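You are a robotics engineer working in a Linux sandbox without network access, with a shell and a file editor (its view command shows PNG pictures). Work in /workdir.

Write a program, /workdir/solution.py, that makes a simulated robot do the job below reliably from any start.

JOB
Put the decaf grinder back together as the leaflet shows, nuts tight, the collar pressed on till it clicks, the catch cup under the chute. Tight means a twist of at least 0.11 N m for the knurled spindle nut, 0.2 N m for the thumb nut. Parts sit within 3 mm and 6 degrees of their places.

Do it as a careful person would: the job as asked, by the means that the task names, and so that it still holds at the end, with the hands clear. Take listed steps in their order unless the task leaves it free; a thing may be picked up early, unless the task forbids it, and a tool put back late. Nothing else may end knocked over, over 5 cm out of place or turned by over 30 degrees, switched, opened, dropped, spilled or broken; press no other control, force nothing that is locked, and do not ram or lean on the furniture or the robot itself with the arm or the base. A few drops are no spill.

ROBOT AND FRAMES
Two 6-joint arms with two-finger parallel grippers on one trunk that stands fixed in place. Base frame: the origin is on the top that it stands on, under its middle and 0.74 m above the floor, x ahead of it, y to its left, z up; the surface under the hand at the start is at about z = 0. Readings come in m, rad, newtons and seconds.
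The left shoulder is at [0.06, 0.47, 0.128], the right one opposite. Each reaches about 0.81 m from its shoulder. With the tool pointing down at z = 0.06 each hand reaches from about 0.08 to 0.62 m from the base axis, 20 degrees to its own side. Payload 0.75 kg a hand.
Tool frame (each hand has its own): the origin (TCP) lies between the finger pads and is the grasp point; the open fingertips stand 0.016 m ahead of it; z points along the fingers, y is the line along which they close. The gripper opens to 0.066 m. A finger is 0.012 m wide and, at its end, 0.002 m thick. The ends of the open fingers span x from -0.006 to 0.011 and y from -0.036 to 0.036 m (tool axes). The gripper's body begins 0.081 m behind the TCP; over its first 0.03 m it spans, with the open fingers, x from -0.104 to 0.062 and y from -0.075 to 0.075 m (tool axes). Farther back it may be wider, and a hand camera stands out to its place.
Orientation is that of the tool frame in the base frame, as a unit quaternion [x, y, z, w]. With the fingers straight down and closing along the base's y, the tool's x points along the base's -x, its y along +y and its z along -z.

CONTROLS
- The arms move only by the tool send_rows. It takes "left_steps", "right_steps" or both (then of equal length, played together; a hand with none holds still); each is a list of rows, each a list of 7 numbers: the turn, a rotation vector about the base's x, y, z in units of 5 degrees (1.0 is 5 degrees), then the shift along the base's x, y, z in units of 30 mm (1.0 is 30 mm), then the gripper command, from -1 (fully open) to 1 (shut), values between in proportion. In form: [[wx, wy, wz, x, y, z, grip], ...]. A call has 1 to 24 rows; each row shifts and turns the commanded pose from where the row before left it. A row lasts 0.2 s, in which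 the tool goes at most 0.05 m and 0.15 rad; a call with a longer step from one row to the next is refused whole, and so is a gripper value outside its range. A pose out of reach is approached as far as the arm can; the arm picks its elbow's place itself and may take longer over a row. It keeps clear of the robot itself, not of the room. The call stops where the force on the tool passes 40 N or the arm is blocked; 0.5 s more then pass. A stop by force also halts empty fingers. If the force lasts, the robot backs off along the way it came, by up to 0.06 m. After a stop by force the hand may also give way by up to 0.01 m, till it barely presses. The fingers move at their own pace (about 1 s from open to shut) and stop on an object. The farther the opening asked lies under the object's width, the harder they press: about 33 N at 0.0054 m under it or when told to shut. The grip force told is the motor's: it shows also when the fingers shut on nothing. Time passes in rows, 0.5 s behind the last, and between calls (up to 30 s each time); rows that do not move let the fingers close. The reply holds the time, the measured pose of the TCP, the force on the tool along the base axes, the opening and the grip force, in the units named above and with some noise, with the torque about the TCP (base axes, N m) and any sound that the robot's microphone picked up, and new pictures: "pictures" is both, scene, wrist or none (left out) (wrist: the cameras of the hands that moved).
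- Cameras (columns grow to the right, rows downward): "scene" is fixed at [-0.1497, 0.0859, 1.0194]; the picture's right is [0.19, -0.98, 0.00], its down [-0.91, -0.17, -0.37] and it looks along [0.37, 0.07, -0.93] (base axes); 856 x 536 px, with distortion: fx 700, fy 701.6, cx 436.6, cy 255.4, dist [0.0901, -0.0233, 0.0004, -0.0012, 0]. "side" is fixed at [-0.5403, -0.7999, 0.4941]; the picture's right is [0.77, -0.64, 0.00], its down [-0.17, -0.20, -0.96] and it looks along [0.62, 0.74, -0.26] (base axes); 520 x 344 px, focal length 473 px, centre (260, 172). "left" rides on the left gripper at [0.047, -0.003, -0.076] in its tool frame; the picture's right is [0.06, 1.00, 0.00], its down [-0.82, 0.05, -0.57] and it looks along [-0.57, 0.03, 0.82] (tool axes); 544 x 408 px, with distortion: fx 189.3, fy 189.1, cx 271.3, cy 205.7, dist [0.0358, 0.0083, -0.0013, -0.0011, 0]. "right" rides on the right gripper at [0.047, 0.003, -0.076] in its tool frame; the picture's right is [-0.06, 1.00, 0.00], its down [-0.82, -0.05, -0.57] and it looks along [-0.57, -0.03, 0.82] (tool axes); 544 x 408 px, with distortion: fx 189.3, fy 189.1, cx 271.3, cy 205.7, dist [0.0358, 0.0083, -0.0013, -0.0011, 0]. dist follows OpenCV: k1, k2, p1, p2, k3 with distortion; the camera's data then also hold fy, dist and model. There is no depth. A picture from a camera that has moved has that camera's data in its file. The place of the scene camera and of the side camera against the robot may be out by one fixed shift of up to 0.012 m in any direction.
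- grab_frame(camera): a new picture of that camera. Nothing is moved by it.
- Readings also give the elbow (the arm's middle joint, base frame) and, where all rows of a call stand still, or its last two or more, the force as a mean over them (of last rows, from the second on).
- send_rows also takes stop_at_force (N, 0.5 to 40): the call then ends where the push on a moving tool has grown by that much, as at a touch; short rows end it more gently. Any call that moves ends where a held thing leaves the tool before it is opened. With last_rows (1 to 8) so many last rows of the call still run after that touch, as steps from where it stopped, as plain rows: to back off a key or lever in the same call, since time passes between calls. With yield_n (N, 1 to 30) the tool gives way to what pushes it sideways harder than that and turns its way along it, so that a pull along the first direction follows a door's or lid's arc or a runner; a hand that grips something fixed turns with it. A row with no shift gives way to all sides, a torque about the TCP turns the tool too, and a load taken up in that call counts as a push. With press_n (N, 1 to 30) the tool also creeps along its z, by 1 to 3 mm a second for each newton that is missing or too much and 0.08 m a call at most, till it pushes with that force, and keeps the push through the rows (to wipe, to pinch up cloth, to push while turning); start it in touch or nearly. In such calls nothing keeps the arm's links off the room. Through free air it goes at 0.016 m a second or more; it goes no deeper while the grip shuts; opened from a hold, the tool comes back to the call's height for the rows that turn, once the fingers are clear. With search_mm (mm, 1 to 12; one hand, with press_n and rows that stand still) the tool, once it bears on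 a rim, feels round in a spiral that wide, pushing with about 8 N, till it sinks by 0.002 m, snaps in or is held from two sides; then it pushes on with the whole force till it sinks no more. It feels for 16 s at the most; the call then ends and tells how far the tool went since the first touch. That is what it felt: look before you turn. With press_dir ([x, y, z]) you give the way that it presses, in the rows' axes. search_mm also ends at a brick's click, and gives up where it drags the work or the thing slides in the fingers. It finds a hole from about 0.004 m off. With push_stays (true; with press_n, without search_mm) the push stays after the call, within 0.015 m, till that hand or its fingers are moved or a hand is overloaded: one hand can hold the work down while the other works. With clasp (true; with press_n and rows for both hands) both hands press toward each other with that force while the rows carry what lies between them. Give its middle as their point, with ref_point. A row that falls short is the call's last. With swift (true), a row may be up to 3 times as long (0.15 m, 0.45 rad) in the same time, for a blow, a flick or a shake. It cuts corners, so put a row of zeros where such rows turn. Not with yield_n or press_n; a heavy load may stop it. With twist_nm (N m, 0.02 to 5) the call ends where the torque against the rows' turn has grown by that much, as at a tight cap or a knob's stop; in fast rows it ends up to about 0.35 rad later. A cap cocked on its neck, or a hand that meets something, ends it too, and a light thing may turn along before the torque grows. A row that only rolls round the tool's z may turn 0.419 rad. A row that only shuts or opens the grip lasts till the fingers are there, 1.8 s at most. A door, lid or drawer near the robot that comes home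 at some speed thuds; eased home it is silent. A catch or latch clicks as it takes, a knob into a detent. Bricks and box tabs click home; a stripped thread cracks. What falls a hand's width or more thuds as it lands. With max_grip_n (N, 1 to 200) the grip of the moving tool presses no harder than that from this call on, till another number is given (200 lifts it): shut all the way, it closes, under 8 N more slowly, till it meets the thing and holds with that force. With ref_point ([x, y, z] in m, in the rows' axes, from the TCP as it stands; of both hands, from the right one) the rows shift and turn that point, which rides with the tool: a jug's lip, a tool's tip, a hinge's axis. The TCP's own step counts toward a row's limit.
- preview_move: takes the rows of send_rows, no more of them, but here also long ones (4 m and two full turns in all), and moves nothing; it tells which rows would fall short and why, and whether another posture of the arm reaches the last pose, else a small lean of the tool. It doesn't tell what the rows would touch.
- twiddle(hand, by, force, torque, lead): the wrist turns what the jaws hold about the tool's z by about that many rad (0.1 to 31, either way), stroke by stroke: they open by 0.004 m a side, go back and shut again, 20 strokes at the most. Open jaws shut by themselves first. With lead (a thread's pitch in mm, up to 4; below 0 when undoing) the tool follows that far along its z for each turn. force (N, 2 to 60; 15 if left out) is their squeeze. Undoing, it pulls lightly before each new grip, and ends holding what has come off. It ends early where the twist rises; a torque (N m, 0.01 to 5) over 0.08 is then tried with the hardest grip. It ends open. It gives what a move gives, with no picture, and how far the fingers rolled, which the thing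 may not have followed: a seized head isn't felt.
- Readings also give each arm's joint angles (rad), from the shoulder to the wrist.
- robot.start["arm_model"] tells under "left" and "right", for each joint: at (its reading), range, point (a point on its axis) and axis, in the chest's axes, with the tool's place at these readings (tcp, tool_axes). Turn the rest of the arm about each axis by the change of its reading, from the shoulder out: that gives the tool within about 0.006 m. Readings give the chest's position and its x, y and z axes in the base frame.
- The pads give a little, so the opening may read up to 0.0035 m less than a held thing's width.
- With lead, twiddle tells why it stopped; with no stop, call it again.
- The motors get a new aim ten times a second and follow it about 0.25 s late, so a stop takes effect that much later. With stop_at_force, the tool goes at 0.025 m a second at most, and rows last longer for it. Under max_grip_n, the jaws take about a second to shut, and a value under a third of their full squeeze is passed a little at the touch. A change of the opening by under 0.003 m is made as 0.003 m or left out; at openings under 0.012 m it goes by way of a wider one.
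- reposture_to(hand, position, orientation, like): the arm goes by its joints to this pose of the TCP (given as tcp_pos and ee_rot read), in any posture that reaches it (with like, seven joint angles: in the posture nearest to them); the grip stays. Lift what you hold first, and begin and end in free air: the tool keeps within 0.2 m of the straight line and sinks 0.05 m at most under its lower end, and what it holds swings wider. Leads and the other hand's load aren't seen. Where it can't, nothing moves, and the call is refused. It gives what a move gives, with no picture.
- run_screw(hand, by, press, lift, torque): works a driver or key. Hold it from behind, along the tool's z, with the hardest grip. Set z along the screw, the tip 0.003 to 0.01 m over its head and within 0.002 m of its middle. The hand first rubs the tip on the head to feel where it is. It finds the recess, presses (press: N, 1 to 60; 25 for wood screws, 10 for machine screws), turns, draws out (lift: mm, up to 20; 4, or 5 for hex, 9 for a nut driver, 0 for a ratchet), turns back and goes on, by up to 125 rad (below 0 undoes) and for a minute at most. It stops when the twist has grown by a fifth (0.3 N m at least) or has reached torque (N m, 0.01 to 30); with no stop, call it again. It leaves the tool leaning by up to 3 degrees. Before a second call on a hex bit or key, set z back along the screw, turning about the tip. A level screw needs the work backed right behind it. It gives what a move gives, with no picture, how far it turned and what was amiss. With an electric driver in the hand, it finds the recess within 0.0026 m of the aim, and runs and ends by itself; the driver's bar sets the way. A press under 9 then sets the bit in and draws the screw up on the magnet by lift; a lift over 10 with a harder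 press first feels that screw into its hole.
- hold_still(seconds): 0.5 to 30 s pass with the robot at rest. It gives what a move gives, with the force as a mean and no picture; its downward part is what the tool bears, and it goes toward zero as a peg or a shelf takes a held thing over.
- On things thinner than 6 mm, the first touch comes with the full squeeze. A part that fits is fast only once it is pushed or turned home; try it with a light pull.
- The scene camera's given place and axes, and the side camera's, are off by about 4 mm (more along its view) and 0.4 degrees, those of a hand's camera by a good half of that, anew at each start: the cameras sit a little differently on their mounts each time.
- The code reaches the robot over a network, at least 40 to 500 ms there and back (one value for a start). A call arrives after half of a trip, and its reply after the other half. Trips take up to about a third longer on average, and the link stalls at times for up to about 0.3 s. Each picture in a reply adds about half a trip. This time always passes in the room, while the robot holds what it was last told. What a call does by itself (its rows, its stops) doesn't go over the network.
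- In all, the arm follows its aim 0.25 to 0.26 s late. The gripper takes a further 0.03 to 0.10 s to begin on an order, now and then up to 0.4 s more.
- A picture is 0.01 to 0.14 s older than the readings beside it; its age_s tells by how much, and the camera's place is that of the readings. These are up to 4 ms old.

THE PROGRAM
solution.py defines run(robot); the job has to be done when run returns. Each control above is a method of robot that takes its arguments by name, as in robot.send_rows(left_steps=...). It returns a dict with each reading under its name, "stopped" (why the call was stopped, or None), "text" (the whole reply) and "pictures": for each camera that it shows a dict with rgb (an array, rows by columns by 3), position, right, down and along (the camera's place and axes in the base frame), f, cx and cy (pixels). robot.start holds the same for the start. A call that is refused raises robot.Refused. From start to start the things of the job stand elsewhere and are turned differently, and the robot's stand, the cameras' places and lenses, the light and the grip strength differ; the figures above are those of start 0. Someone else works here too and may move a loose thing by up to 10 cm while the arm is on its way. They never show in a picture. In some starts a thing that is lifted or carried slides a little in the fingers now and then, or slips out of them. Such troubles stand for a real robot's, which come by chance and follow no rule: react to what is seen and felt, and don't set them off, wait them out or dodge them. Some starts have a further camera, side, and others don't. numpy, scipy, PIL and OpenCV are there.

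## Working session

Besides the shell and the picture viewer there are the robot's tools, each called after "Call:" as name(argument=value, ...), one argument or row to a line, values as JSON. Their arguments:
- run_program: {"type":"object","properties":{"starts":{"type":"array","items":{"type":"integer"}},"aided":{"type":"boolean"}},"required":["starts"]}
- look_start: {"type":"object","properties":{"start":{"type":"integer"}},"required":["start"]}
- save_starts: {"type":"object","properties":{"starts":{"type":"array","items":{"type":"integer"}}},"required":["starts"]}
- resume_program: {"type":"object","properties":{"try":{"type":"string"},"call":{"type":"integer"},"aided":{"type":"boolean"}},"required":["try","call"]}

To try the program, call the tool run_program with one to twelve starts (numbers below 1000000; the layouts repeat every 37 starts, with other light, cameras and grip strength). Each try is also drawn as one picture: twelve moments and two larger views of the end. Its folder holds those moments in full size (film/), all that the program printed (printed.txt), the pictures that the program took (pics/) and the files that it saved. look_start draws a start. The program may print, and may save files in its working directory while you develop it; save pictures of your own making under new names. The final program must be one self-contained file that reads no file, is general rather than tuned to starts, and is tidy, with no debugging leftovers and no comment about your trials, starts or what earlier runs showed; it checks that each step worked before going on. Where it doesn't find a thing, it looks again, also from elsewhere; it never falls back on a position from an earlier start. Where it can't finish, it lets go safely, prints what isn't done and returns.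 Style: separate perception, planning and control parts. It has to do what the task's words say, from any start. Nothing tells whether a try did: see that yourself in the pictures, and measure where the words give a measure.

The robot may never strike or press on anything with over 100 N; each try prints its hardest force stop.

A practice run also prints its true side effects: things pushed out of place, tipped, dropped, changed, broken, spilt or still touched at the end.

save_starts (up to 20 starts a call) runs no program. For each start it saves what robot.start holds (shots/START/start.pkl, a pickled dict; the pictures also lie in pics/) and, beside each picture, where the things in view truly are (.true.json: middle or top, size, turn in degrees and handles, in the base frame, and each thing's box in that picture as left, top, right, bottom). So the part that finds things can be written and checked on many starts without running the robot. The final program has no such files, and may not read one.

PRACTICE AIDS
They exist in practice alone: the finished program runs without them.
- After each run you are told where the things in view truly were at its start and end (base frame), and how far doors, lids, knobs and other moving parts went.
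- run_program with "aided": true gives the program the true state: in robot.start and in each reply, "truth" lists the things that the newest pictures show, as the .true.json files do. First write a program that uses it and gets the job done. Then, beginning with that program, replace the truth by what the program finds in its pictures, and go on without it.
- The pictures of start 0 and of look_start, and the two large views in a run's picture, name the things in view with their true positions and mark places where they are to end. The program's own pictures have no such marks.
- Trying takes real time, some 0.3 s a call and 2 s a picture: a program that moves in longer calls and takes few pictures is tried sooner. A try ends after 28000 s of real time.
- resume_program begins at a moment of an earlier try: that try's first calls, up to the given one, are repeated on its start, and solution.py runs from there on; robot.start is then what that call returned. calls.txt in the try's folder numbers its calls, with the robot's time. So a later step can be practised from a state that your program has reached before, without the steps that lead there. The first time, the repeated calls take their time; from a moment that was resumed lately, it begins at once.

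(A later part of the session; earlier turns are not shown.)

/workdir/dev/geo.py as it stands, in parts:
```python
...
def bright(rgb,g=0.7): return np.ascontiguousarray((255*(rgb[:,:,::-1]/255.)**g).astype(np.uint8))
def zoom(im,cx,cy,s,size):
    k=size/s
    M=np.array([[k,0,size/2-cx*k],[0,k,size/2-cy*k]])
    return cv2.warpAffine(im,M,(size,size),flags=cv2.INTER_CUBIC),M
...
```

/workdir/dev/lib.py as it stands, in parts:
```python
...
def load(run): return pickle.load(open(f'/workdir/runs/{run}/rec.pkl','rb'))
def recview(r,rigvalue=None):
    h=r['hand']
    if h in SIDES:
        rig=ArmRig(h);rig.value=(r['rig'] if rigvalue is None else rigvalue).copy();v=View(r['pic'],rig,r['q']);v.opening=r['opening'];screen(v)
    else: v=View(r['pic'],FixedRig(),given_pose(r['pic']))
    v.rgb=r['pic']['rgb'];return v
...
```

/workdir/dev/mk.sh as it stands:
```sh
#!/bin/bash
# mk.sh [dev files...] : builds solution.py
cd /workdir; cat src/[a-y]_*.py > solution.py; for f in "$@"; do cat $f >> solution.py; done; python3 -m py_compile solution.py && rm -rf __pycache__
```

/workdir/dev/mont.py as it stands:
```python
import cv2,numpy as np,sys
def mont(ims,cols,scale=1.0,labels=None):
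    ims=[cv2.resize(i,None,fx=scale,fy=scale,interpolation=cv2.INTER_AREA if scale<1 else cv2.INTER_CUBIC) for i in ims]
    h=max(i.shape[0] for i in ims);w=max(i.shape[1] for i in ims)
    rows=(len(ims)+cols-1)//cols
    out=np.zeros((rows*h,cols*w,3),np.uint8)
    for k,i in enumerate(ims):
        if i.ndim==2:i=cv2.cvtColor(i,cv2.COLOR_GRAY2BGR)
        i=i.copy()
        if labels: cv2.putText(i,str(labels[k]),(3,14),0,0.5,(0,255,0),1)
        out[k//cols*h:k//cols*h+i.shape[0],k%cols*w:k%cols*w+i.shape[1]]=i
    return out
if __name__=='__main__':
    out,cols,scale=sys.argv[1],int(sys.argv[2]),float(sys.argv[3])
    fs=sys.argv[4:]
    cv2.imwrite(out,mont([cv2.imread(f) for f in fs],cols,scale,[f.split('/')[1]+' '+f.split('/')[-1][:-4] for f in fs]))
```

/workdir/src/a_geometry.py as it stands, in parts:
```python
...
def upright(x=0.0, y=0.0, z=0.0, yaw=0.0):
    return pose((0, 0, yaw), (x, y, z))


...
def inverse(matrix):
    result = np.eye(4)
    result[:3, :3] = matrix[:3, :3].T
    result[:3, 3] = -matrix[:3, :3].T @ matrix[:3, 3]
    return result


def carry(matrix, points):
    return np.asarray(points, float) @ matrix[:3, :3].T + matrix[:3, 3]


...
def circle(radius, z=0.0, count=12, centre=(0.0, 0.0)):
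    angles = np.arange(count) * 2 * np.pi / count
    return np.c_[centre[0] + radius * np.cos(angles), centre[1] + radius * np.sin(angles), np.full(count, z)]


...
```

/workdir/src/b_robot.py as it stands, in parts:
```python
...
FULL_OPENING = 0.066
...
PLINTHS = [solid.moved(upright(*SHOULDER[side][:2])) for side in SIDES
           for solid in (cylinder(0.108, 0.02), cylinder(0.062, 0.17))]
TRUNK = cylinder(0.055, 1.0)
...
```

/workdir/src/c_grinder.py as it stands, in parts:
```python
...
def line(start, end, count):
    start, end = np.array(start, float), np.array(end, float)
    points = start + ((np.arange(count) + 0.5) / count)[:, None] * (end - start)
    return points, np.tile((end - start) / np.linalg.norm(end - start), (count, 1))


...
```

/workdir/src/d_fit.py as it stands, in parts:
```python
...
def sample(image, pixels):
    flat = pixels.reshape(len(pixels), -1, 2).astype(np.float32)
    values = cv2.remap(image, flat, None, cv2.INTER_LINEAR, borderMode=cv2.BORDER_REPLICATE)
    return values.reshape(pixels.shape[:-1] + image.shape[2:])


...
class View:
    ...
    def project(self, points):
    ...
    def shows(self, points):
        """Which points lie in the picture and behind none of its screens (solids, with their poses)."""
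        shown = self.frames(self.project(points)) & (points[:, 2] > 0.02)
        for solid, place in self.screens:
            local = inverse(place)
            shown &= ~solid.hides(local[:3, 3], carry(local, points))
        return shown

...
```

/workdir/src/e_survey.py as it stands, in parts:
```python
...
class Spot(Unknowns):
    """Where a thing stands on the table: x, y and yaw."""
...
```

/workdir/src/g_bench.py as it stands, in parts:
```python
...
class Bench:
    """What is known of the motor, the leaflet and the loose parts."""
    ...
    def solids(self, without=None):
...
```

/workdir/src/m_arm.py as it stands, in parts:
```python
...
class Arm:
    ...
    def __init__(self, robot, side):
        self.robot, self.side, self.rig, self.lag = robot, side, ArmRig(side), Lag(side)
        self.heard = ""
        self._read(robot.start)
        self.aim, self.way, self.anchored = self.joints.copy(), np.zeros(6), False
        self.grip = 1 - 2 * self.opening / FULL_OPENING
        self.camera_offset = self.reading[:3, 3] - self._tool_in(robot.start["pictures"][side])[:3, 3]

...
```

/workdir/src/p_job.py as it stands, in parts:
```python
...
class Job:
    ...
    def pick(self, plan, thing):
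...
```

Call:
run_program(
  starts=[16,4,9,7,11,12,15,32],
  aided=true,
)

```text
start 16: the program ran to its end; ended at 1 s after 2 calls; force stops 0; side effects: none; picture: runs/028_start16/film.png
truly, at the start (base frame, m): grinder motor middle [0.202, 0.055, 0.078], turned -88.0 degrees; brass bearing middle [0.314, 0.293, 0.004], turned 11.0 degrees; sweeper middle [0.372, 0.24, 0.005], turned 145.0 degrees; cone burr middle [0.307, 0.232, 0.01], turned -105.0 degrees; red bush middle [0.254, 0.309, 0.005], turned 78.0 degrees; burr housing middle [0.368, 0.098, 0.017], turned 91.0 degrees; ring burr middle [0.475, 0.023, 0.014], turned -16.0 degrees; bean hopper middle [0.636, 0.021, 0.038], turned -139.0 degrees; knobbed lid middle [0.533, -0.117, 0.014], turned -14.0 degrees; catch cup middle [0.325, -0.197, 0.029], turned 2.0 degrees; knurled spindle nut middle [0.262, 0.436, 0.006], turned -151.0 degrees; thumb nut middle [0.434, 0.147, 0.007], turned 109.0 degrees; thumb nut middle [0.201, -0.137, 0.007], turned 18.0 degrees; grind collar middle [0.107, -0.122, 0.015], turned -14.0 degrees; grinder leaflet middle [0.606, 0.305, 0.133], turned -93.0 degrees; tap handle middle [0.275, -0.48, 0.07], turned 90.0 degrees
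truly, at the end (base frame, m): grinder motor middle [0.202, 0.055, 0.078], turned -88.0 degrees; brass bearing middle [0.314, 0.293, 0.004], turned 11.0 degrees; sweeper middle [0.372, 0.24, 0.005], turned 145.0 degrees; cone burr middle [0.307, 0.232, 0.01], turned -105.0 degrees; red bush middle [0.254, 0.309, 0.005], turned 78.0 degrees; burr housing middle [0.368, 0.098, 0.017], turned 91.0 degrees; ring burr middle [0.475, 0.023, 0.014], turned -16.0 degrees; bean hopper middle [0.636, 0.021, 0.038], turned -139.0 degrees; knobbed lid middle [0.533, -0.117, 0.014], turned -14.0 degrees; catch cup middle [0.325, -0.197, 0.029], turned 2.0 degrees; knurled spindle nut middle [0.262, 0.436, 0.006], turned -151.0 degrees; thumb nut middle [0.434, 0.147, 0.007], turned 109.0 degrees; thumb nut middle [0.201, -0.137, 0.007], turned 18.0 degrees; grind collar middle [0.107, -0.122, 0.015], turned -14.0 degrees; grinder leaflet middle [0.606, 0.305, 0.133], turned -93.0 degrees; tap handle middle [0.275, -0.48, 0.07], turned 90.0 degrees
^^^^
  File "solution.py", line 1235, in follow
    stopped = self.send(aims, **options)
  File "solution.py", line 1196, in send
    self._read(self.robot.send_rows(**{self.side + "_steps": rows[first:first + 24]}, pictures="none", **options))
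               ~~~~~~~~~~~~~~~~~~~~^^^^^^^^^^^^^^^^^^^^^^^^^^^^^^^^^^^^^^^^^^^^^^^^^^^^^^^^^^^^^^^^^^^^^^^^^^^^^^
  File "solution.py", line 1762, in f
    r=getattr(s.r,k)(**kw);s.n+=1;s.note(r);s.last=r
           ~~~~~~~~~~~~^^
Refused: -1.003030303030303 is not a number from -1 to 1

calls 1 real 0s

start 4: the program ran to its end; ended at 96 s after 42 calls; force stops 0; side effects: none; picture: runs/028_start4/film.png
truly, at the start (base frame, m): grinder motor middle [0.376, 0.157, 0.078], turned -104.0 degrees; brass bearing middle [0.256, 0.383, 0.004], turned -47.0 degrees; sweeper middle [0.285, 0.33, 0.005], turned -92.0 degrees; cone burr middle [0.308, 0.431, 0.01], turned -104.0 degrees; red bush middle [0.404, 0.388, 0.005], turned -108.0 degrees; burr housing middle [0.178, 0.221, 0.017], turned -77.0 degrees; ring burr middle [0.251, -0.063, 0.014], turned 167.0 degrees; bean hopper middle [0.422, -0.141, 0.038], turned -97.0 degrees; knobbed lid middle [0.472, -0.059, 0.014], turned 84.0 degrees; catch cup middle [0.307, -0.195, 0.029], turned 10.0 degrees; knurled spindle nut middle [0.471, 0.381, 0.006], turned 34.0 degrees; thumb nut middle [0.183, -0.089, 0.007], turned -135.0 degrees; thumb nut middle [0.306, -0.002, 0.007], turned -167.0 degrees; grind collar middle [0.337, -0.092, 0.015], turned 96.0 degrees; grinder leaflet middle [0.615, 0.299, 0.133], turned -92.0 degrees; tap handle middle [0.275, -0.43, 0.07], turned 90.0 degrees
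truly, at the end (base frame, m): grinder motor middle [0.376, 0.157, 0.078], turned -104.0 degrees; brass bearing middle [0.256, 0.383, 0.004], turned -47.0 degrees; sweeper middle [0.285, 0.33, 0.005], turned -92.0 degrees; cone burr middle [0.308, 0.431, 0.01], turned -104.0 degrees; red bush middle [0.404, 0.388, 0.005], turned -108.0 degrees; burr housing middle [0.178, 0.221, 0.017], turned -77.0 degrees; ring burr middle [0.251, -0.063, 0.014], turned 167.0 degrees; bean hopper middle [0.422, -0.141, 0.038], turned -97.0 degrees; knobbed lid middle [0.472, -0.059, 0.014], turned 84.0 degrees; catch cup middle [0.307, -0.195, 0.029], turned 10.0 degrees; knurled spindle nut middle [0.471, 0.381, 0.006], turned 34.0 degrees; thumb nut middle [0.183, -0.089, 0.007], turned -135.0 degrees; thumb nut middle [0.306, -0.002, 0.007], turned -167.0 degrees; grind collar middle [0.337, -0.092, 0.015], turned 96.0 degrees; tap handle middle [0.275, -0.43, 0.07], turned 90.0 degrees; tap handle middle [0.335, -0.43, 0.07], turned 90.0 degrees
calls 42 real 56s

start 9: the program ran to its end; ended at 95 s after 43 calls; force stops 0; side effects: none; picture: runs/028_start9/film.png
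truly, at the start (base frame, m): grinder motor middle [0.313, 0.128, 0.078], turned -6.0 degrees; brass bearing middle [0.197, 0.284, 0.004], turned 148.0 degrees; sweeper middle [0.357, 0.486, 0.005], turned -135.0 degrees; cone burr middle [0.228, 0.373, 0.01], turned 159.0 degrees; red bush middle [0.097, 0.148, 0.005], turned -24.0 degrees; burr housing middle [0.39, 0.348, 0.017], turned -94.0 degrees; ring burr middle [0.436, -0.055, 0.014], turned 100.0 degrees; bean hopper middle [0.526, -0.078, 0.038], turned 168.0 degrees; knobbed lid middle [0.105, -0.109, 0.014], turned -148.0 degrees; catch cup middle [0.299, -0.075, 0.029], turned -27.0 degrees; knurled spindle nut middle [0.048, 0.267, 0.006], turned 67.0 degrees; thumb nut middle [0.239, -0.249, 0.007], turned -150.0 degrees; thumb nut middle [0.111, 0.057, 0.007], turned 82.0 degrees; grind collar middle [0.367, -0.222, 0.015], turned 28.0 degrees; tap handle middle [0.345, -0.48, 0.07], turned 90.0 degrees; tap handle middle [0.285, -0.48, 0.07], turned 90.0 degrees
truly, at the end (base frame, m): grinder motor middle [0.313, 0.128, 0.078], turned -6.0 degrees; brass bearing middle [0.197, 0.284, 0.004], turned 148.0 degrees; sweeper middle [0.357, 0.486, 0.005], turned -135.0 degrees; cone burr middle [0.228, 0.373, 0.01], turned 159.0 degrees; red bush middle [0.097, 0.148, 0.005], turned -24.0 degrees; burr housing middle [0.39, 0.348, 0.017], turned -94.0 degrees; ring burr middle [0.436, -0.055, 0.014], turned 100.0 degrees; bean hopper middle [0.526, -0.078, 0.038], turned 168.0 degrees; knobbed lid middle [0.105, -0.109, 0.014], turned -148.0 degrees; catch cup middle [0.299, -0.075, 0.029], turned -27.0 degrees; knurled spindle nut middle [0.048, 0.267, 0.006], turned 67.0 degrees; thumb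 nut middle [0.239, -0.249, 0.007], turned -150.0 degrees; thumb nut middle [0.111, 0.057, 0.007], turned 82.0 degrees; grind collar middle [0.367, -0.222, 0.015], turned 28.0 degrees; tap handle middle [0.285, -0.48, 0.07], turned 90.0 degrees; tap handle middle [0.345, -0.48, 0.07], turned 90.0 degrees
calls 43 real 56s

start 7: the program ran to its end; ended at 1 s after 2 calls; force stops 0; side effects: none; picture: runs/028_start7/film.png
truly, at the start (base frame, m): grinder motor middle [0.414, 0.125, 0.078], turned 89.0 degrees; brass bearing middle [0.414, 0.447, 0.004], turned -179.0 degrees; sweeper middle [0.264, 0.463, 0.005], turned -148.0 degrees; cone burr middle [0.371, 0.333, 0.01], turned 141.0 degrees; red bush middle [0.058, 0.192, 0.005], turned 15.0 degrees; burr housing middle [0.149, 0.095, 0.017], turned -21.0 degrees; ring burr middle [0.532, -0.049, 0.014], turned -58.0 degrees; bean hopper middle [0.351, -0.266, 0.038], turned 80.0 degrees; knobbed lid middle [0.502, -0.143, 0.014], turned 3.0 degrees; catch cup middle [0.4, -0.152, 0.029], turned -64.0 degrees; knurled spindle nut middle [0.229, 0.559, 0.006], turned 93.0 degrees; thumb nut middle [0.2, 0.01, 0.007], turned 84.0 degrees; thumb nut middle [0.218, -0.085, 0.007], turned -90.0 degrees; grind collar middle [0.302, -0.112, 0.015], turned 1.0 degrees; grinder leaflet middle [0.63, 0.261, 0.133], turned -90.0 degrees; tap handle middle [0.335, -0.48, 0.07], turned 90.0 degrees
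truly, at the end (base frame, m): grinder motor middle [0.414, 0.125, 0.078], turned 89.0 degrees; brass bearing middle [0.414, 0.447, 0.004], turned -179.0 degrees; sweeper middle [0.264, 0.463, 0.005], turned -148.0 degrees; cone burr middle [0.371, 0.333, 0.01], turned 141.0 degrees; red bush middle [0.058, 0.192, 0.005], turned 15.0 degrees; burr housing middle [0.149, 0.095, 0.017], turned -21.0 degrees; ring burr middle [0.532, -0.049, 0.014], turned -58.0 degrees; bean hopper middle [0.351, -0.266, 0.038], turned 80.0 degrees; knobbed lid middle [0.502, -0.143, 0.014], turned 3.0 degrees; catch cup middle [0.4, -0.152, 0.029], turned -64.0 degrees; knurled spindle nut middle [0.229, 0.559, 0.006], turned 93.0 degrees; thumb nut middle [0.2, 0.01, 0.007], turned 84.0 degrees; thumb nut middle [0.218, -0.085, 0.007], turned -90.0 degrees; grind collar middle [0.302, -0.112, 0.015], turned 1.0 degrees; grinder leaflet middle [0.63, 0.261, 0.133], turned -90.0 degrees; tap handle middle [0.335, -0.48, 0.07], turned 90.0 degrees
^^^^
  File "solution.py", line 1235, in follow
    stopped = self.send(aims, **options)
  File "solution.py", line 1196, in send
    self._read(self.robot.send_rows(**{self.side + "_steps": rows[first:first + 24]}, pictures="none", **options))
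               ~~~~~~~~~~~~~~~~~~~~^^^^^^^^^^^^^^^^^^^^^^^^^^^^^^^^^^^^^^^^^^^^^^^^^^^^^^^^^^^^^^^^^^^^^^^^^^^^^^
  File "solution.py", line 1762, in f
    r=getattr(s.r,k)(**kw);s.n+=1;s.note(r);s.last=r
           ~~~~~~~~~~~~^^
Refused: -1.003030303030303 is not a number from -1 to 1

calls 1 real 0s

start 11: the program ran to its end; ended at 89 s after 42 calls; force stops 0; side effects: none; picture: runs/028_start11/film.png
truly, at the start (base frame, m): grinder motor middle [0.324, 0.21, 0.078], turned 161.0 degrees; brass bearing middle [0.195, 0.478, 0.004], turned -60.0 degrees; sweeper middle [0.403, 0.362, 0.005], turned 89.0 degrees; cone burr middle [0.163, 0.231, 0.01], turned 113.0 degrees; red bush middle [0.227, 0.379, 0.005], turned -50.0 degrees; burr housing middle [0.34, 0.506, 0.017], turned -114.0 degrees; ring burr middle [0.117, 0.163, 0.014], turned -77.0 degrees; bean hopper middle [0.122, 0.024, 0.038], turned -56.0 degrees; knobbed lid middle [0.467, -0.033, 0.014], turned -112.0 degrees; catch cup middle [0.117, -0.143, 0.029], turned 61.0 degrees; knurled spindle nut middle [0.24, 0.561, 0.006], turned -9.0 degrees; thumb nut middle [0.321, 0.019, 0.007], turned 134.0 degrees; thumb nut middle [0.56, 0.023, 0.007], turned -65.0 degrees; grind collar middle [0.309, -0.127, 0.015], turned -154.0 degrees; tap handle middle [0.285, -0.38, 0.07], turned 90.0 degrees; tap handle middle [0.345, -0.38, 0.07], turned 90.0 degrees
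truly, at the end (base frame, m): grinder motor middle [0.324, 0.21, 0.078], turned 161.0 degrees; brass bearing middle [0.195, 0.478, 0.004], turned -60.0 degrees; sweeper middle [0.403, 0.362, 0.005], turned 89.0 degrees; cone burr middle [0.163, 0.231, 0.01], turned 113.0 degrees; red bush middle [0.227, 0.379, 0.005], turned -50.0 degrees; burr housing middle [0.34, 0.506, 0.017], turned -114.0 degrees; ring burr middle [0.117, 0.163, 0.014], turned -77.0 degrees; bean hopper middle [0.122, 0.024, 0.038], turned -56.0 degrees; knobbed lid middle [0.467, -0.033, 0.014], turned -112.0 degrees; catch cup middle [0.117, -0.143, 0.029], turned 61.0 degrees; knurled spindle nut middle [0.24, 0.561, 0.006], turned -9.0 degrees; thumb nut middle [0.321, 0.019, 0.007], turned 134.0 degrees; thumb nut middle [0.56, 0.023, 0.007], turned -65.0 degrees; grind collar middle [0.309, -0.127, 0.015], turned -154.0 degrees; tap handle middle [0.285, -0.38, 0.07], turned 90.0 degrees; tap handle middle [0.345, -0.38, 0.07], turned 90.0 degrees
calls 42 real 54s

start 12: the program ran to its end; ended at 1 s after 2 calls; force stops 0; side effects: none; picture: runs/028_start12/film.png
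truly, at the start (base frame, m): grinder motor middle [0.333, 0.283, 0.078], turned 97.0 degrees; brass bearing middle [0.328, 0.459, 0.004], turned -133.0 degrees; sweeper middle [0.193, 0.408, 0.005], turned 164.0 degrees; cone burr middle [0.324, 0.541, 0.01], turned 134.0 degrees; red bush middle [0.197, 0.193, 0.005], turned -176.0 degrees; burr housing middle [0.195, 0.602, 0.017], turned 19.0 degrees; ring burr middle [0.131, 0.02, 0.014], turned 163.0 degrees; bean hopper middle [0.407, -0.013, 0.038], turned -153.0 degrees; knobbed lid middle [0.124, 0.146, 0.014], turned -142.0 degrees; catch cup middle [0.323, -0.126, 0.029], turned 44.0 degrees; knurled spindle nut middle [0.152, 0.34, 0.006], turned -71.0 degrees; thumb nut middle [0.311, -0.006, 0.007], turned -109.0 degrees; thumb nut middle [0.52, 0.074, 0.007], turned 166.0 degrees; grind collar middle [0.305, 0.093, 0.015], turned -56.0 degrees; tap handle middle [0.285, -0.33, 0.07], turned 90.0 degrees; tap handle middle [0.345, -0.33, 0.07], turned 90.0 degrees
truly, at the end (base frame, m): grinder motor middle [0.333, 0.283, 0.078], turned 97.0 degrees; brass bearing middle [0.328, 0.459, 0.004], turned -133.0 degrees; sweeper middle [0.193, 0.408, 0.005], turned 164.0 degrees; cone burr middle [0.324, 0.541, 0.01], turned 134.0 degrees; red bush middle [0.197, 0.193, 0.005], turned -176.0 degrees; burr housing middle [0.195, 0.602, 0.017], turned 19.0 degrees; ring burr middle [0.131, 0.02, 0.014], turned 163.0 degrees; bean hopper middle [0.407, -0.013, 0.038], turned -153.0 degrees; knobbed lid middle [0.124, 0.146, 0.014], turned -142.0 degrees; catch cup middle [0.323, -0.126, 0.029], turned 44.0 degrees; knurled spindle nut middle [0.152, 0.34, 0.006], turned -71.0 degrees; thumb nut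 middle [0.311, -0.006, 0.007], turned -109.0 degrees; thumb nut middle [0.52, 0.074, 0.007], turned 166.0 degrees; grind collar middle [0.305, 0.093, 0.015], turned -56.0 degrees; tap handle middle [0.285, -0.33, 0.07], turned 90.0 degrees; tap handle middle [0.345, -0.33, 0.07], turned 90.0 degrees
^^^^
  File "solution.py", line 1235, in follow
    stopped = self.send(aims, **options)
  File "solution.py", line 1196, in send
    self._read(self.robot.send_rows(**{self.side + "_steps": rows[first:first + 24]}, pictures="none", **options))
               ~~~~~~~~~~~~~~~~~~~~^^^^^^^^^^^^^^^^^^^^^^^^^^^^^^^^^^^^^^^^^^^^^^^^^^^^^^^^^^^^^^^^^^^^^^^^^^^^^^
  File "solution.py", line 1762, in f
    r=getattr(s.r,k)(**kw);s.n+=1;s.note(r);s.last=r
           ~~~~~~~~~~~~^^
Refused: -1.003030303030303 is not a number from -1 to 1

calls 1 real 0s

start 15: the program ran to its end; ended at 75 s after 42 calls; force stops 0; side effects: none; picture: runs/028_start15/film.png
truly, at the start (base frame, m): grinder motor middle [0.391, 0.074, 0.078], turned 109.0 degrees; brass bearing middle [0.317, 0.424, 0.004], turned 42.0 degrees; sweeper middle [0.357, 0.299, 0.005], turned -45.0 degrees; cone burr middle [0.103, 0.276, 0.01], turned 23.0 degrees; red bush middle [0.192, 0.312, 0.005], turned 72.0 degrees; burr housing middle [0.477, 0.35, 0.017], turned 93.0 degrees; ring burr middle [0.203, 0.115, 0.014], turned -45.0 degrees; bean hopper middle [0.34, -0.11, 0.038], turned -65.0 degrees; knobbed lid middle [0.136, -0.075, 0.014], turned -38.0 degrees; catch cup middle [0.521, -0.185, 0.029], turned 164.0 degrees; knurled spindle nut middle [0.375, 0.439, 0.006], turned 40.0 degrees; thumb nut middle [0.103, 0.116, 0.007], turned -112.0 degrees; thumb nut middle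 [0.449, -0.158, 0.007], turned -152.0 degrees; grind collar middle [0.227, -0.055, 0.015], turned -2.0 degrees; tap handle middle [0.335, -0.43, 0.07], turned 90.0 degrees; tap handle middle [0.275, -0.43, 0.07], turned 90.0 degrees
truly, at the end (base frame, m): grinder motor middle [0.391, 0.074, 0.078], turned 109.0 degrees; brass bearing middle [0.317, 0.424, 0.004], turned 42.0 degrees; sweeper middle [0.357, 0.299, 0.005], turned -45.0 degrees; cone burr middle [0.103, 0.276, 0.01], turned 23.0 degrees; red bush middle [0.192, 0.312, 0.005], turned 72.0 degrees; burr housing middle [0.477, 0.35, 0.017], turned 93.0 degrees; ring burr middle [0.203, 0.115, 0.014], turned -45.0 degrees; bean hopper middle [0.34, -0.11, 0.038], turned -65.0 degrees; knobbed lid middle [0.136, -0.075, 0.014], turned -38.0 degrees; catch cup middle [0.521, -0.185, 0.029], turned 164.0 degrees; knurled spindle nut middle [0.375, 0.439, 0.006], turned 40.0 degrees; thumb nut middle [0.103, 0.116, 0.007], turned -112.0 degrees; thumb nut middle [0.449, -0.158, 0.007], turned -152.0 degrees; grind collar middle [0.227, -0.055, 0.015], turned -2.0 degrees; tap handle middle [0.275, -0.43, 0.07], turned 90.0 degrees; tap handle middle [0.335, -0.43, 0.07], turned 90.0 degrees
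calls 42 real 47s

start 32: the program ran to its end; ended at 75 s after 42 calls; force stops 0; side effects: none; picture: runs/028_start32/film.png
truly, at the start (base frame, m): grinder motor middle [0.382, 0.188, 0.078], turned 178.0 degrees; brass bearing middle [0.347, 0.027, 0.004], turned 177.0 degrees; sweeper middle [0.146, 0.242, 0.005], turned 99.0 degrees; cone burr middle [0.274, 0.35, 0.01], turned -52.0 degrees; red bush middle [0.307, 0.056, 0.005], turned 176.0 degrees; burr housing middle [0.365, 0.408, 0.017], turned 92.0 degrees; ring burr middle [0.216, 0.209, 0.014], turned -22.0 degrees; bean hopper middle [0.463, -0.25, 0.038], turned -160.0 degrees; knobbed lid middle [0.351, -0.101, 0.014], turned 22.0 degrees; catch cup middle [0.604, -0.132, 0.029], turned -39.0 degrees; knurled spindle nut middle [0.254, 0.5, 0.006], turned -156.0 degrees; thumb nut middle [0.254, -0.069, 0.007], turned -123.0 degrees; thumb nut middle [0.434, -0.019, 0.007], turned -34.0 degrees; grind collar middle [0.18, -0.213, 0.015], turned 65.0 degrees; grinder leaflet middle [0.616, 0.377, 0.133], turned -88.0 degrees; tap handle middle [0.275, -0.43, 0.07], turned 90.0 degrees
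truly, at the end (base frame, m): grinder motor middle [0.382, 0.188, 0.078], turned 178.0 degrees; brass bearing middle [0.347, 0.027, 0.004], turned 177.0 degrees; sweeper middle [0.146, 0.242, 0.005], turned 99.0 degrees; cone burr middle [0.274, 0.35, 0.01], turned -52.0 degrees; red bush middle [0.307, 0.056, 0.005], turned 176.0 degrees; burr housing middle [0.365, 0.408, 0.017], turned 92.0 degrees; ring burr middle [0.216, 0.209, 0.014], turned -22.0 degrees; bean hopper middle [0.463, -0.25, 0.038], turned -160.0 degrees; knobbed lid middle [0.351, -0.101, 0.014], turned 22.0 degrees; catch cup middle [0.604, -0.132, 0.029], turned -39.0 degrees; knurled spindle nut middle [0.254, 0.5, 0.006], turned -156.0 degrees; thumb nut middle [0.254, -0.069, 0.007], turned -123.0 degrees; thumb nut middle [0.434, -0.019, 0.007], turned -34.0 degrees; grind collar middle [0.18, -0.213, 0.015], turned 65.0 degrees; tap handle middle [0.275, -0.43, 0.07], turned 90.0 degrees; tap handle middle [0.335, -0.43, 0.07], turned 90.0 degrees
calls 42 real 46s
```

```bash
cd /workdir && python3 - <<'E'
p='src/m_arm.py';s=open(p).read()
s=s.replace("        self.grip = 1 - 2 * self.opening / FULL_OPENING\n","        self.grip = -1.0\n")
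open(p,'w').write(s)
E
dev/mk.sh dev/h.py dev/r.py
```

```text
(no output)
```

Call:
run_program(
  starts=[16,7,12],
  aided=true,
)

```text
start 16: the program ran to its end; ended at 97 s after 45 calls; force stops 0; side effects: none; picture: runs/029_start16/film.png
truly, at the start (base frame, m): grinder motor middle [0.202, 0.055, 0.078], turned -88.0 degrees; brass bearing middle [0.314, 0.293, 0.004], turned 11.0 degrees; sweeper middle [0.372, 0.24, 0.005], turned 145.0 degrees; cone burr middle [0.307, 0.232, 0.01], turned -105.0 degrees; red bush middle [0.254, 0.309, 0.005], turned 78.0 degrees; burr housing middle [0.368, 0.098, 0.017], turned 91.0 degrees; ring burr middle [0.475, 0.023, 0.014], turned -16.0 degrees; bean hopper middle [0.636, 0.021, 0.038], turned -139.0 degrees; knobbed lid middle [0.533, -0.117, 0.014], turned -14.0 degrees; catch cup middle [0.325, -0.197, 0.029], turned 2.0 degrees; knurled spindle nut middle [0.262, 0.436, 0.006], turned -151.0 degrees; thumb nut middle [0.434, 0.147, 0.007], turned 109.0 degrees; thumb nut middle [0.201, -0.137, 0.007], turned 18.0 degrees; grind collar middle [0.107, -0.122, 0.015], turned -14.0 degrees; grinder leaflet middle [0.606, 0.305, 0.133], turned -93.0 degrees; tap handle middle [0.275, -0.48, 0.07], turned 90.0 degrees
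truly, at the end (base frame, m): grinder motor middle [0.202, 0.055, 0.078], turned -88.0 degrees; brass bearing middle [0.314, 0.293, 0.004], turned 11.0 degrees; sweeper middle [0.372, 0.24, 0.005], turned 145.0 degrees; cone burr middle [0.307, 0.232, 0.01], turned -105.0 degrees; red bush middle [0.254, 0.309, 0.005], turned 78.0 degrees; burr housing middle [0.368, 0.098, 0.017], turned 91.0 degrees; ring burr middle [0.475, 0.023, 0.014], turned -16.0 degrees; bean hopper middle [0.636, 0.021, 0.038], turned -139.0 degrees; knobbed lid middle [0.533, -0.117, 0.014], turned -14.0 degrees; catch cup middle [0.325, -0.197, 0.029], turned 2.0 degrees; knurled spindle nut middle [0.262, 0.436, 0.006], turned -151.0 degrees; thumb nut middle [0.434, 0.147, 0.007], turned 109.0 degrees; thumb nut middle [0.201, -0.137, 0.007], turned 18.0 degrees; grind collar middle [0.107, -0.122, 0.015], turned -14.0 degrees; grinder leaflet middle [0.606, 0.305, 0.133], turned -93.0 degrees; tap handle middle [0.275, -0.48, 0.07], turned 90.0 degrees
panel 252 0.11061596744559837
calls 45 real 58s

start 7: the program ran to its end; ended at 75 s after 42 calls; force stops 0; side effects: none; picture: runs/029_start7/film.png
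truly, at the start (base frame, m): grinder motor middle [0.414, 0.125, 0.078], turned 89.0 degrees; brass bearing middle [0.414, 0.447, 0.004], turned -179.0 degrees; sweeper middle [0.264, 0.463, 0.005], turned -148.0 degrees; cone burr middle [0.371, 0.333, 0.01], turned 141.0 degrees; red bush middle [0.058, 0.192, 0.005], turned 15.0 degrees; burr housing middle [0.149, 0.095, 0.017], turned -21.0 degrees; ring burr middle [0.532, -0.049, 0.014], turned -58.0 degrees; bean hopper middle [0.351, -0.266, 0.038], turned 80.0 degrees; knobbed lid middle [0.502, -0.143, 0.014], turned 3.0 degrees; catch cup middle [0.4, -0.152, 0.029], turned -64.0 degrees; knurled spindle nut middle [0.229, 0.559, 0.006], turned 93.0 degrees; thumb nut middle [0.2, 0.01, 0.007], turned 84.0 degrees; thumb nut middle [0.218, -0.085, 0.007], turned -90.0 degrees; grind collar middle [0.302, -0.112, 0.015], turned 1.0 degrees; grinder leaflet middle [0.63, 0.261, 0.133], turned -90.0 degrees; tap handle middle [0.335, -0.48, 0.07], turned 90.0 degrees
truly, at the end (base frame, m): grinder motor middle [0.414, 0.125, 0.078], turned 89.0 degrees; brass bearing middle [0.414, 0.447, 0.004], turned -179.0 degrees; sweeper middle [0.264, 0.463, 0.005], turned -148.0 degrees; cone burr middle [0.371, 0.333, 0.01], turned 141.0 degrees; red bush middle [0.058, 0.192, 0.005], turned 15.0 degrees; burr housing middle [0.149, 0.095, 0.017], turned -21.0 degrees; ring burr middle [0.532, -0.049, 0.014], turned -58.0 degrees; bean hopper middle [0.351, -0.266, 0.038], turned 80.0 degrees; knobbed lid middle [0.502, -0.143, 0.014], turned 3.0 degrees; catch cup middle [0.4, -0.152, 0.029], turned -64.0 degrees; knurled spindle nut middle [0.229, 0.559, 0.006], turned 93.0 degrees; thumb nut middle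 [0.2, 0.01, 0.007], turned 84.0 degrees; thumb nut middle [0.218, -0.085, 0.007], turned -90.0 degrees; grind collar middle [0.302, -0.112, 0.015], turned 1.0 degrees; tap handle middle [0.275, -0.48, 0.07], turned 90.0 degrees; tap handle middle [0.335, -0.48, 0.07], turned 90.0 degrees
calls 42 real 47s

start 12: the program ran to its end; ended at 81 s after 42 calls; force stops 0; side effects: none; picture: runs/029_start12/film.png
truly, at the start (base frame, m): grinder motor middle [0.333, 0.283, 0.078], turned 97.0 degrees; brass bearing middle [0.328, 0.459, 0.004], turned -133.0 degrees; sweeper middle [0.193, 0.408, 0.005], turned 164.0 degrees; cone burr middle [0.324, 0.541, 0.01], turned 134.0 degrees; red bush middle [0.197, 0.193, 0.005], turned -176.0 degrees; burr housing middle [0.195, 0.602, 0.017], turned 19.0 degrees; ring burr middle [0.131, 0.02, 0.014], turned 163.0 degrees; bean hopper middle [0.407, -0.013, 0.038], turned -153.0 degrees; knobbed lid middle [0.124, 0.146, 0.014], turned -142.0 degrees; catch cup middle [0.323, -0.126, 0.029], turned 44.0 degrees; knurled spindle nut middle [0.152, 0.34, 0.006], turned -71.0 degrees; thumb nut middle [0.311, -0.006, 0.007], turned -109.0 degrees; thumb nut middle [0.52, 0.074, 0.007], turned 166.0 degrees; grind collar middle [0.305, 0.093, 0.015], turned -56.0 degrees; tap handle middle [0.285, -0.33, 0.07], turned 90.0 degrees; tap handle middle [0.345, -0.33, 0.07], turned 90.0 degrees
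truly, at the end (base frame, m): grinder motor middle [0.333, 0.283, 0.078], turned 97.0 degrees; brass bearing middle [0.328, 0.459, 0.004], turned -133.0 degrees; sweeper middle [0.193, 0.408, 0.005], turned 164.0 degrees; cone burr middle [0.324, 0.541, 0.01], turned 134.0 degrees; red bush middle [0.197, 0.193, 0.005], turned -176.0 degrees; burr housing middle [0.195, 0.602, 0.017], turned 19.0 degrees; ring burr middle [0.131, 0.02, 0.014], turned 163.0 degrees; bean hopper middle [0.407, -0.013, 0.038], turned -153.0 degrees; knobbed lid middle [0.124, 0.146, 0.014], turned -142.0 degrees; catch cup middle [0.323, -0.126, 0.029], turned 44.0 degrees; knurled spindle nut middle [0.152, 0.34, 0.006], turned -71.0 degrees; thumb nut middle [0.311, -0.006, 0.007], turned -109.0 degrees; thumb nut middle [0.52, 0.074, 0.007], turned 166.0 degrees; grind collar middle [0.305, 0.093, 0.015], turned -56.0 degrees; tap handle middle [0.285, -0.33, 0.07], turned 90.0 degrees; tap handle middle [0.345, -0.33, 0.07], turned 90.0 degrees
calls 42 real 51s
```

```bash
cd /workdir/dev && python3 - <<'E'
from lib import *
D=load('029_start16')['rec']
cv2.imwrite('v/a.png',mont([bright(r['pic']['rgb'],.7) if r['hand']!='scene' else cv2.resize(bright(r['pic']['rgb'],.7),(544,340)) for r in D],5,.6,[f"{i} {r['hand']} {r['tag']}" for i,r in enumerate(D)]))
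r=D[-1];cv2.imwrite('v/b.png',zoom(bright(r['pic']['rgb'],.7),272,110,240,900)[0])
E
```

```text
(no output)
```

View /workdir/dev/v/a.png

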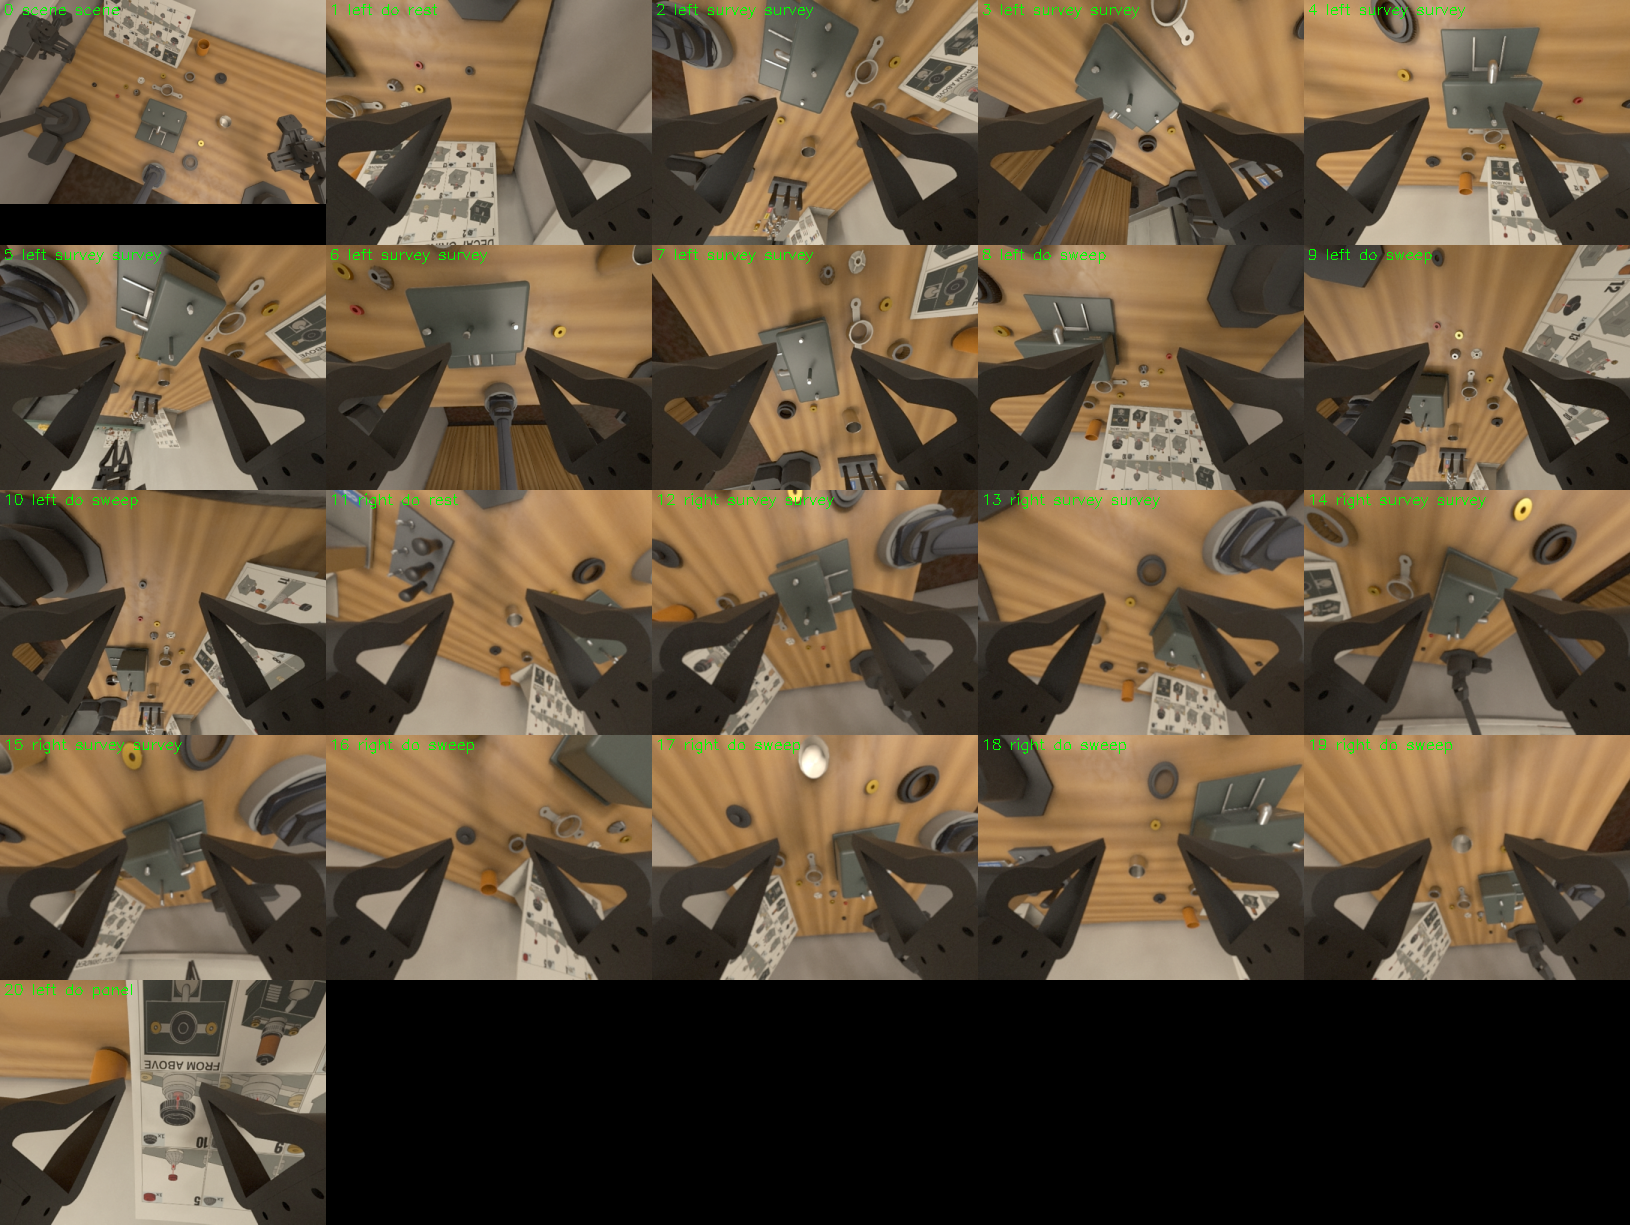

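View /workdir/dev/v/b.png

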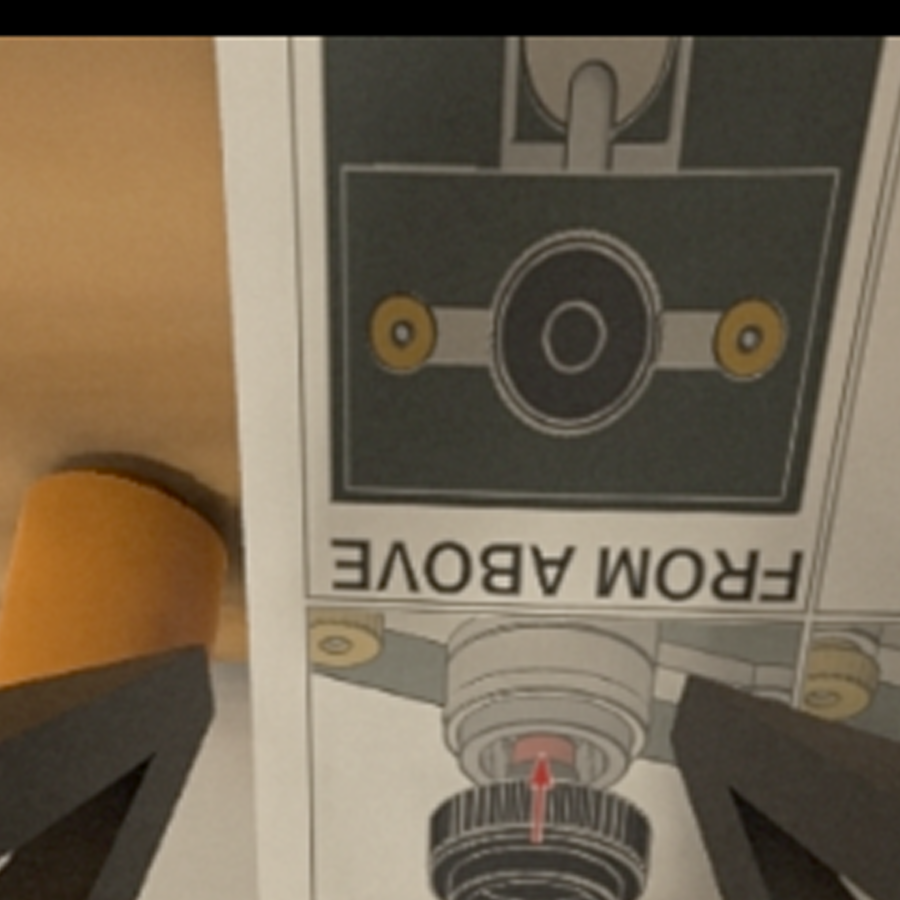

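```bash
cd /workdir/dev && python3 - <<'E'
from lib import *
im=cv2.imread('v/b.png')
src=np.float32([[838,171],[343,168],[786,498],[345,490]]);dst=np.float32([[87.4,-18.5],[-87.4,-18.5],[87.4,85.6],[-87.4,85.6]])
H=cv2.getPerspectiveTransform(src,dst)
P=np.float32([[[402,333],[749,338],[574,336],[560,143],[640,144],[595,137],[593,60],[521,90],[671,90],[505,90],[687,90],[332,499],[797,510]]])
print(cv2.perspectiveTransform(P,H)[0].round(1))
S=np.array([[10,0,450],[0,10,650],[0,0,1.]])
o=cv2.warpPerspective(im,S@H,(900,560),flags=cv2.INTER_CUBIC)
for y in range(-60,-10,5): cv2.line(o,(0,650+10*y),(40,650+10*y),(0,255,0));cv2.putText(o,str(y),(45,655+10*y),0,.5,(0,255,0))
for a in np.arange(0,6.28,.1): cv2.circle(o,(int(450+260*np.cos(a)),int(650-540+260*np.sin(a))),2,(0,255,0),-1)
cv2.imwrite('v/a.png',o)
E
```

```text
[[-65.4  31.7]
 [ 64.4  31.9]
 [ -0.6  31.9]
 [-10.6 -26. ]
 [ 17.4 -25.8]
 [  1.5 -27.7]
 [ -1.2 -48.7]
 [-25.3 -40.6]
 [ 26.3 -40.7]
 [-30.8 -40.6]
 [ 31.8 -40.7]
 [-92.7  89. ]
 [ 92.4  89.8]]
```

View /workdir/dev/v/a.png

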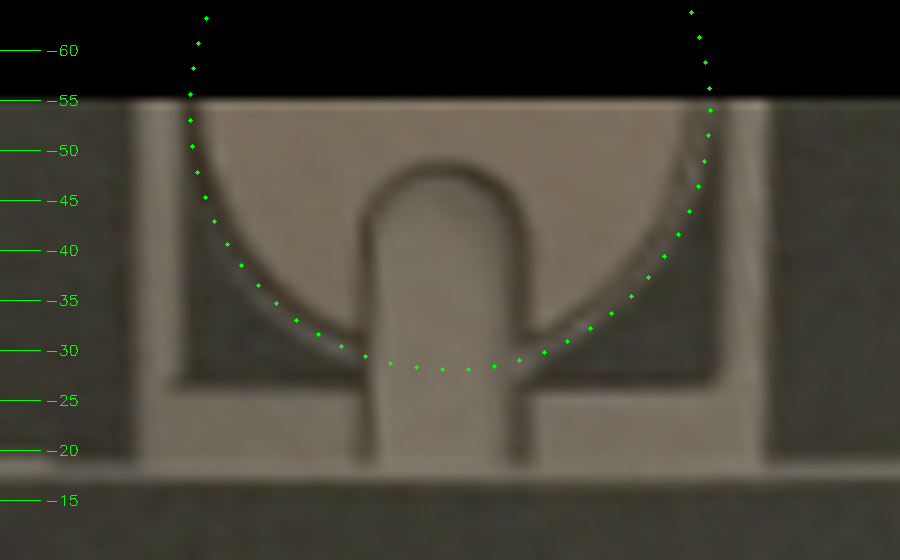

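```bash
cd /workdir/dev && cat > dlib.py <<'E'
from lib import *
RUNS=['028_start4','028_start9','028_start11','028_start15','028_start32','029_start16','029_start7','029_start12']
def setup(run,pick=lambda r:True):
    D=load(run);rec=[r for r in D['rec'] if 'panel' not in r['tag']];T={}
    for r in rec: T.update({k:v for k,v in r['truth'].items() if len(v)>=len(T.get(k,[]))})
    b=Bench();b.motor=Spot(*D['spot'])
    if 'grinder leaflet' in T:
        t=T['grinder leaflet'][0];b.leaflet=upright(*t['centre'][:2],0,np.radians(t['yaw']))@upright(y=-.0965)
    views=[]
    for r in rec:
        if pick(r):
            v=recview(r,D['rigs'].get(r['hand']));v.rec=r;views.append(v)
    return b,views,T
E
cat > d1.py <<'E'
from dlib import *
CELL=.002;LOW=np.array([0.,-.42]);N=(60,92);K=6
def tints(v):
    l=np.log(v.image+8);return np.dstack([l[...,1],l[...,0]-l[...,1],l[...,1]-l[...,2]])
G=np.stack(np.meshgrid(*[LOW[k]+CELL*((np.arange(N[k])+.5)*K-.5) for k in (0,1)],indexing='ij'),-1).reshape(-1,2)
def big(a): return cv2.resize(a.astype(np.float32).reshape(N+a.shape[1:]),None,fx=K,fy=K)
def prep(v,b):
    cam=v.camera;v.screens+=[(s,inverse(cam)) for s in b.solids()+PLINTHS+[TRUNK]]
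    t=tints(v);p=carry(inverse(cam),np.c_[G,np.zeros(len(G))]);sh=v.shows(p)
    v.tint=t-np.median(sample(t,v.project(p[sh])),axis=0)
def layer(views,z,power=3):
    tot=0;W=1e-9
    for v in views:
        cam=v.camera;P=np.c_[G,np.full(len(G),z)];p=carry(inverse(cam),P);d=np.linalg.norm(p,axis=1)
        res=v.focal[0]/1000/p[:,2].clip(.02)*((cam[2,3]-z)/d)   # px per mm, worst direction
        w=cv2.erode((v.shows(p)).astype(np.float32).reshape(N),np.ones((2,2)) if 0 else np.ones((3,3))).ravel()*res**power
        w=big(w);px=big(v.project(p))
        im=cv2.remap(v.image,px,None,cv2.INTER_LINEAR);tt=cv2.remap(v.tint,px,None,cv2.INTER_LINEAR)
        gx,gy=(cv2.Sobel(im,cv2.CV_32F,k,1-k,scale=1/8) for k in (0,1))
        xx,yy,xy=(gx*gx).sum(2),(gy*gy).sum(2),(gx*gy).sum(2);s=np.sqrt(xx+yy)+1e-3
        tot=tot+np.dstack([tt,np.dstack([xx-yy,2*xy])/(s*(s+14))[...,None],im])*w[...,None];W=W+w
    return tot/W[...,None],W
if __name__=='__main__':
    ims=[]
    for run in RUNS[:4]:
        b,V,T=setup(run,lambda r:r['hand']!='scene')
        for v in V: prep(v,b)
        t=time.time();L,W=layer(V,.012);print(time.time()-t,np.percentile(W,[10,50,90]))
        ims.append(bright(L[::-1,::-1,5:8].clip(0,255)))
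    cv2.imwrite('v/a.png',mont(ims,2,1.45))
E
python3 d1.py
```

```text
0.7671718597412109 [0.   0.33 1.18]
0.702754020690918 [0.   0.25 1.22]
0.7425024509429932 [0.   0.27 1.3 ]
0.7168118953704834 [0.   0.32 1.14]
```

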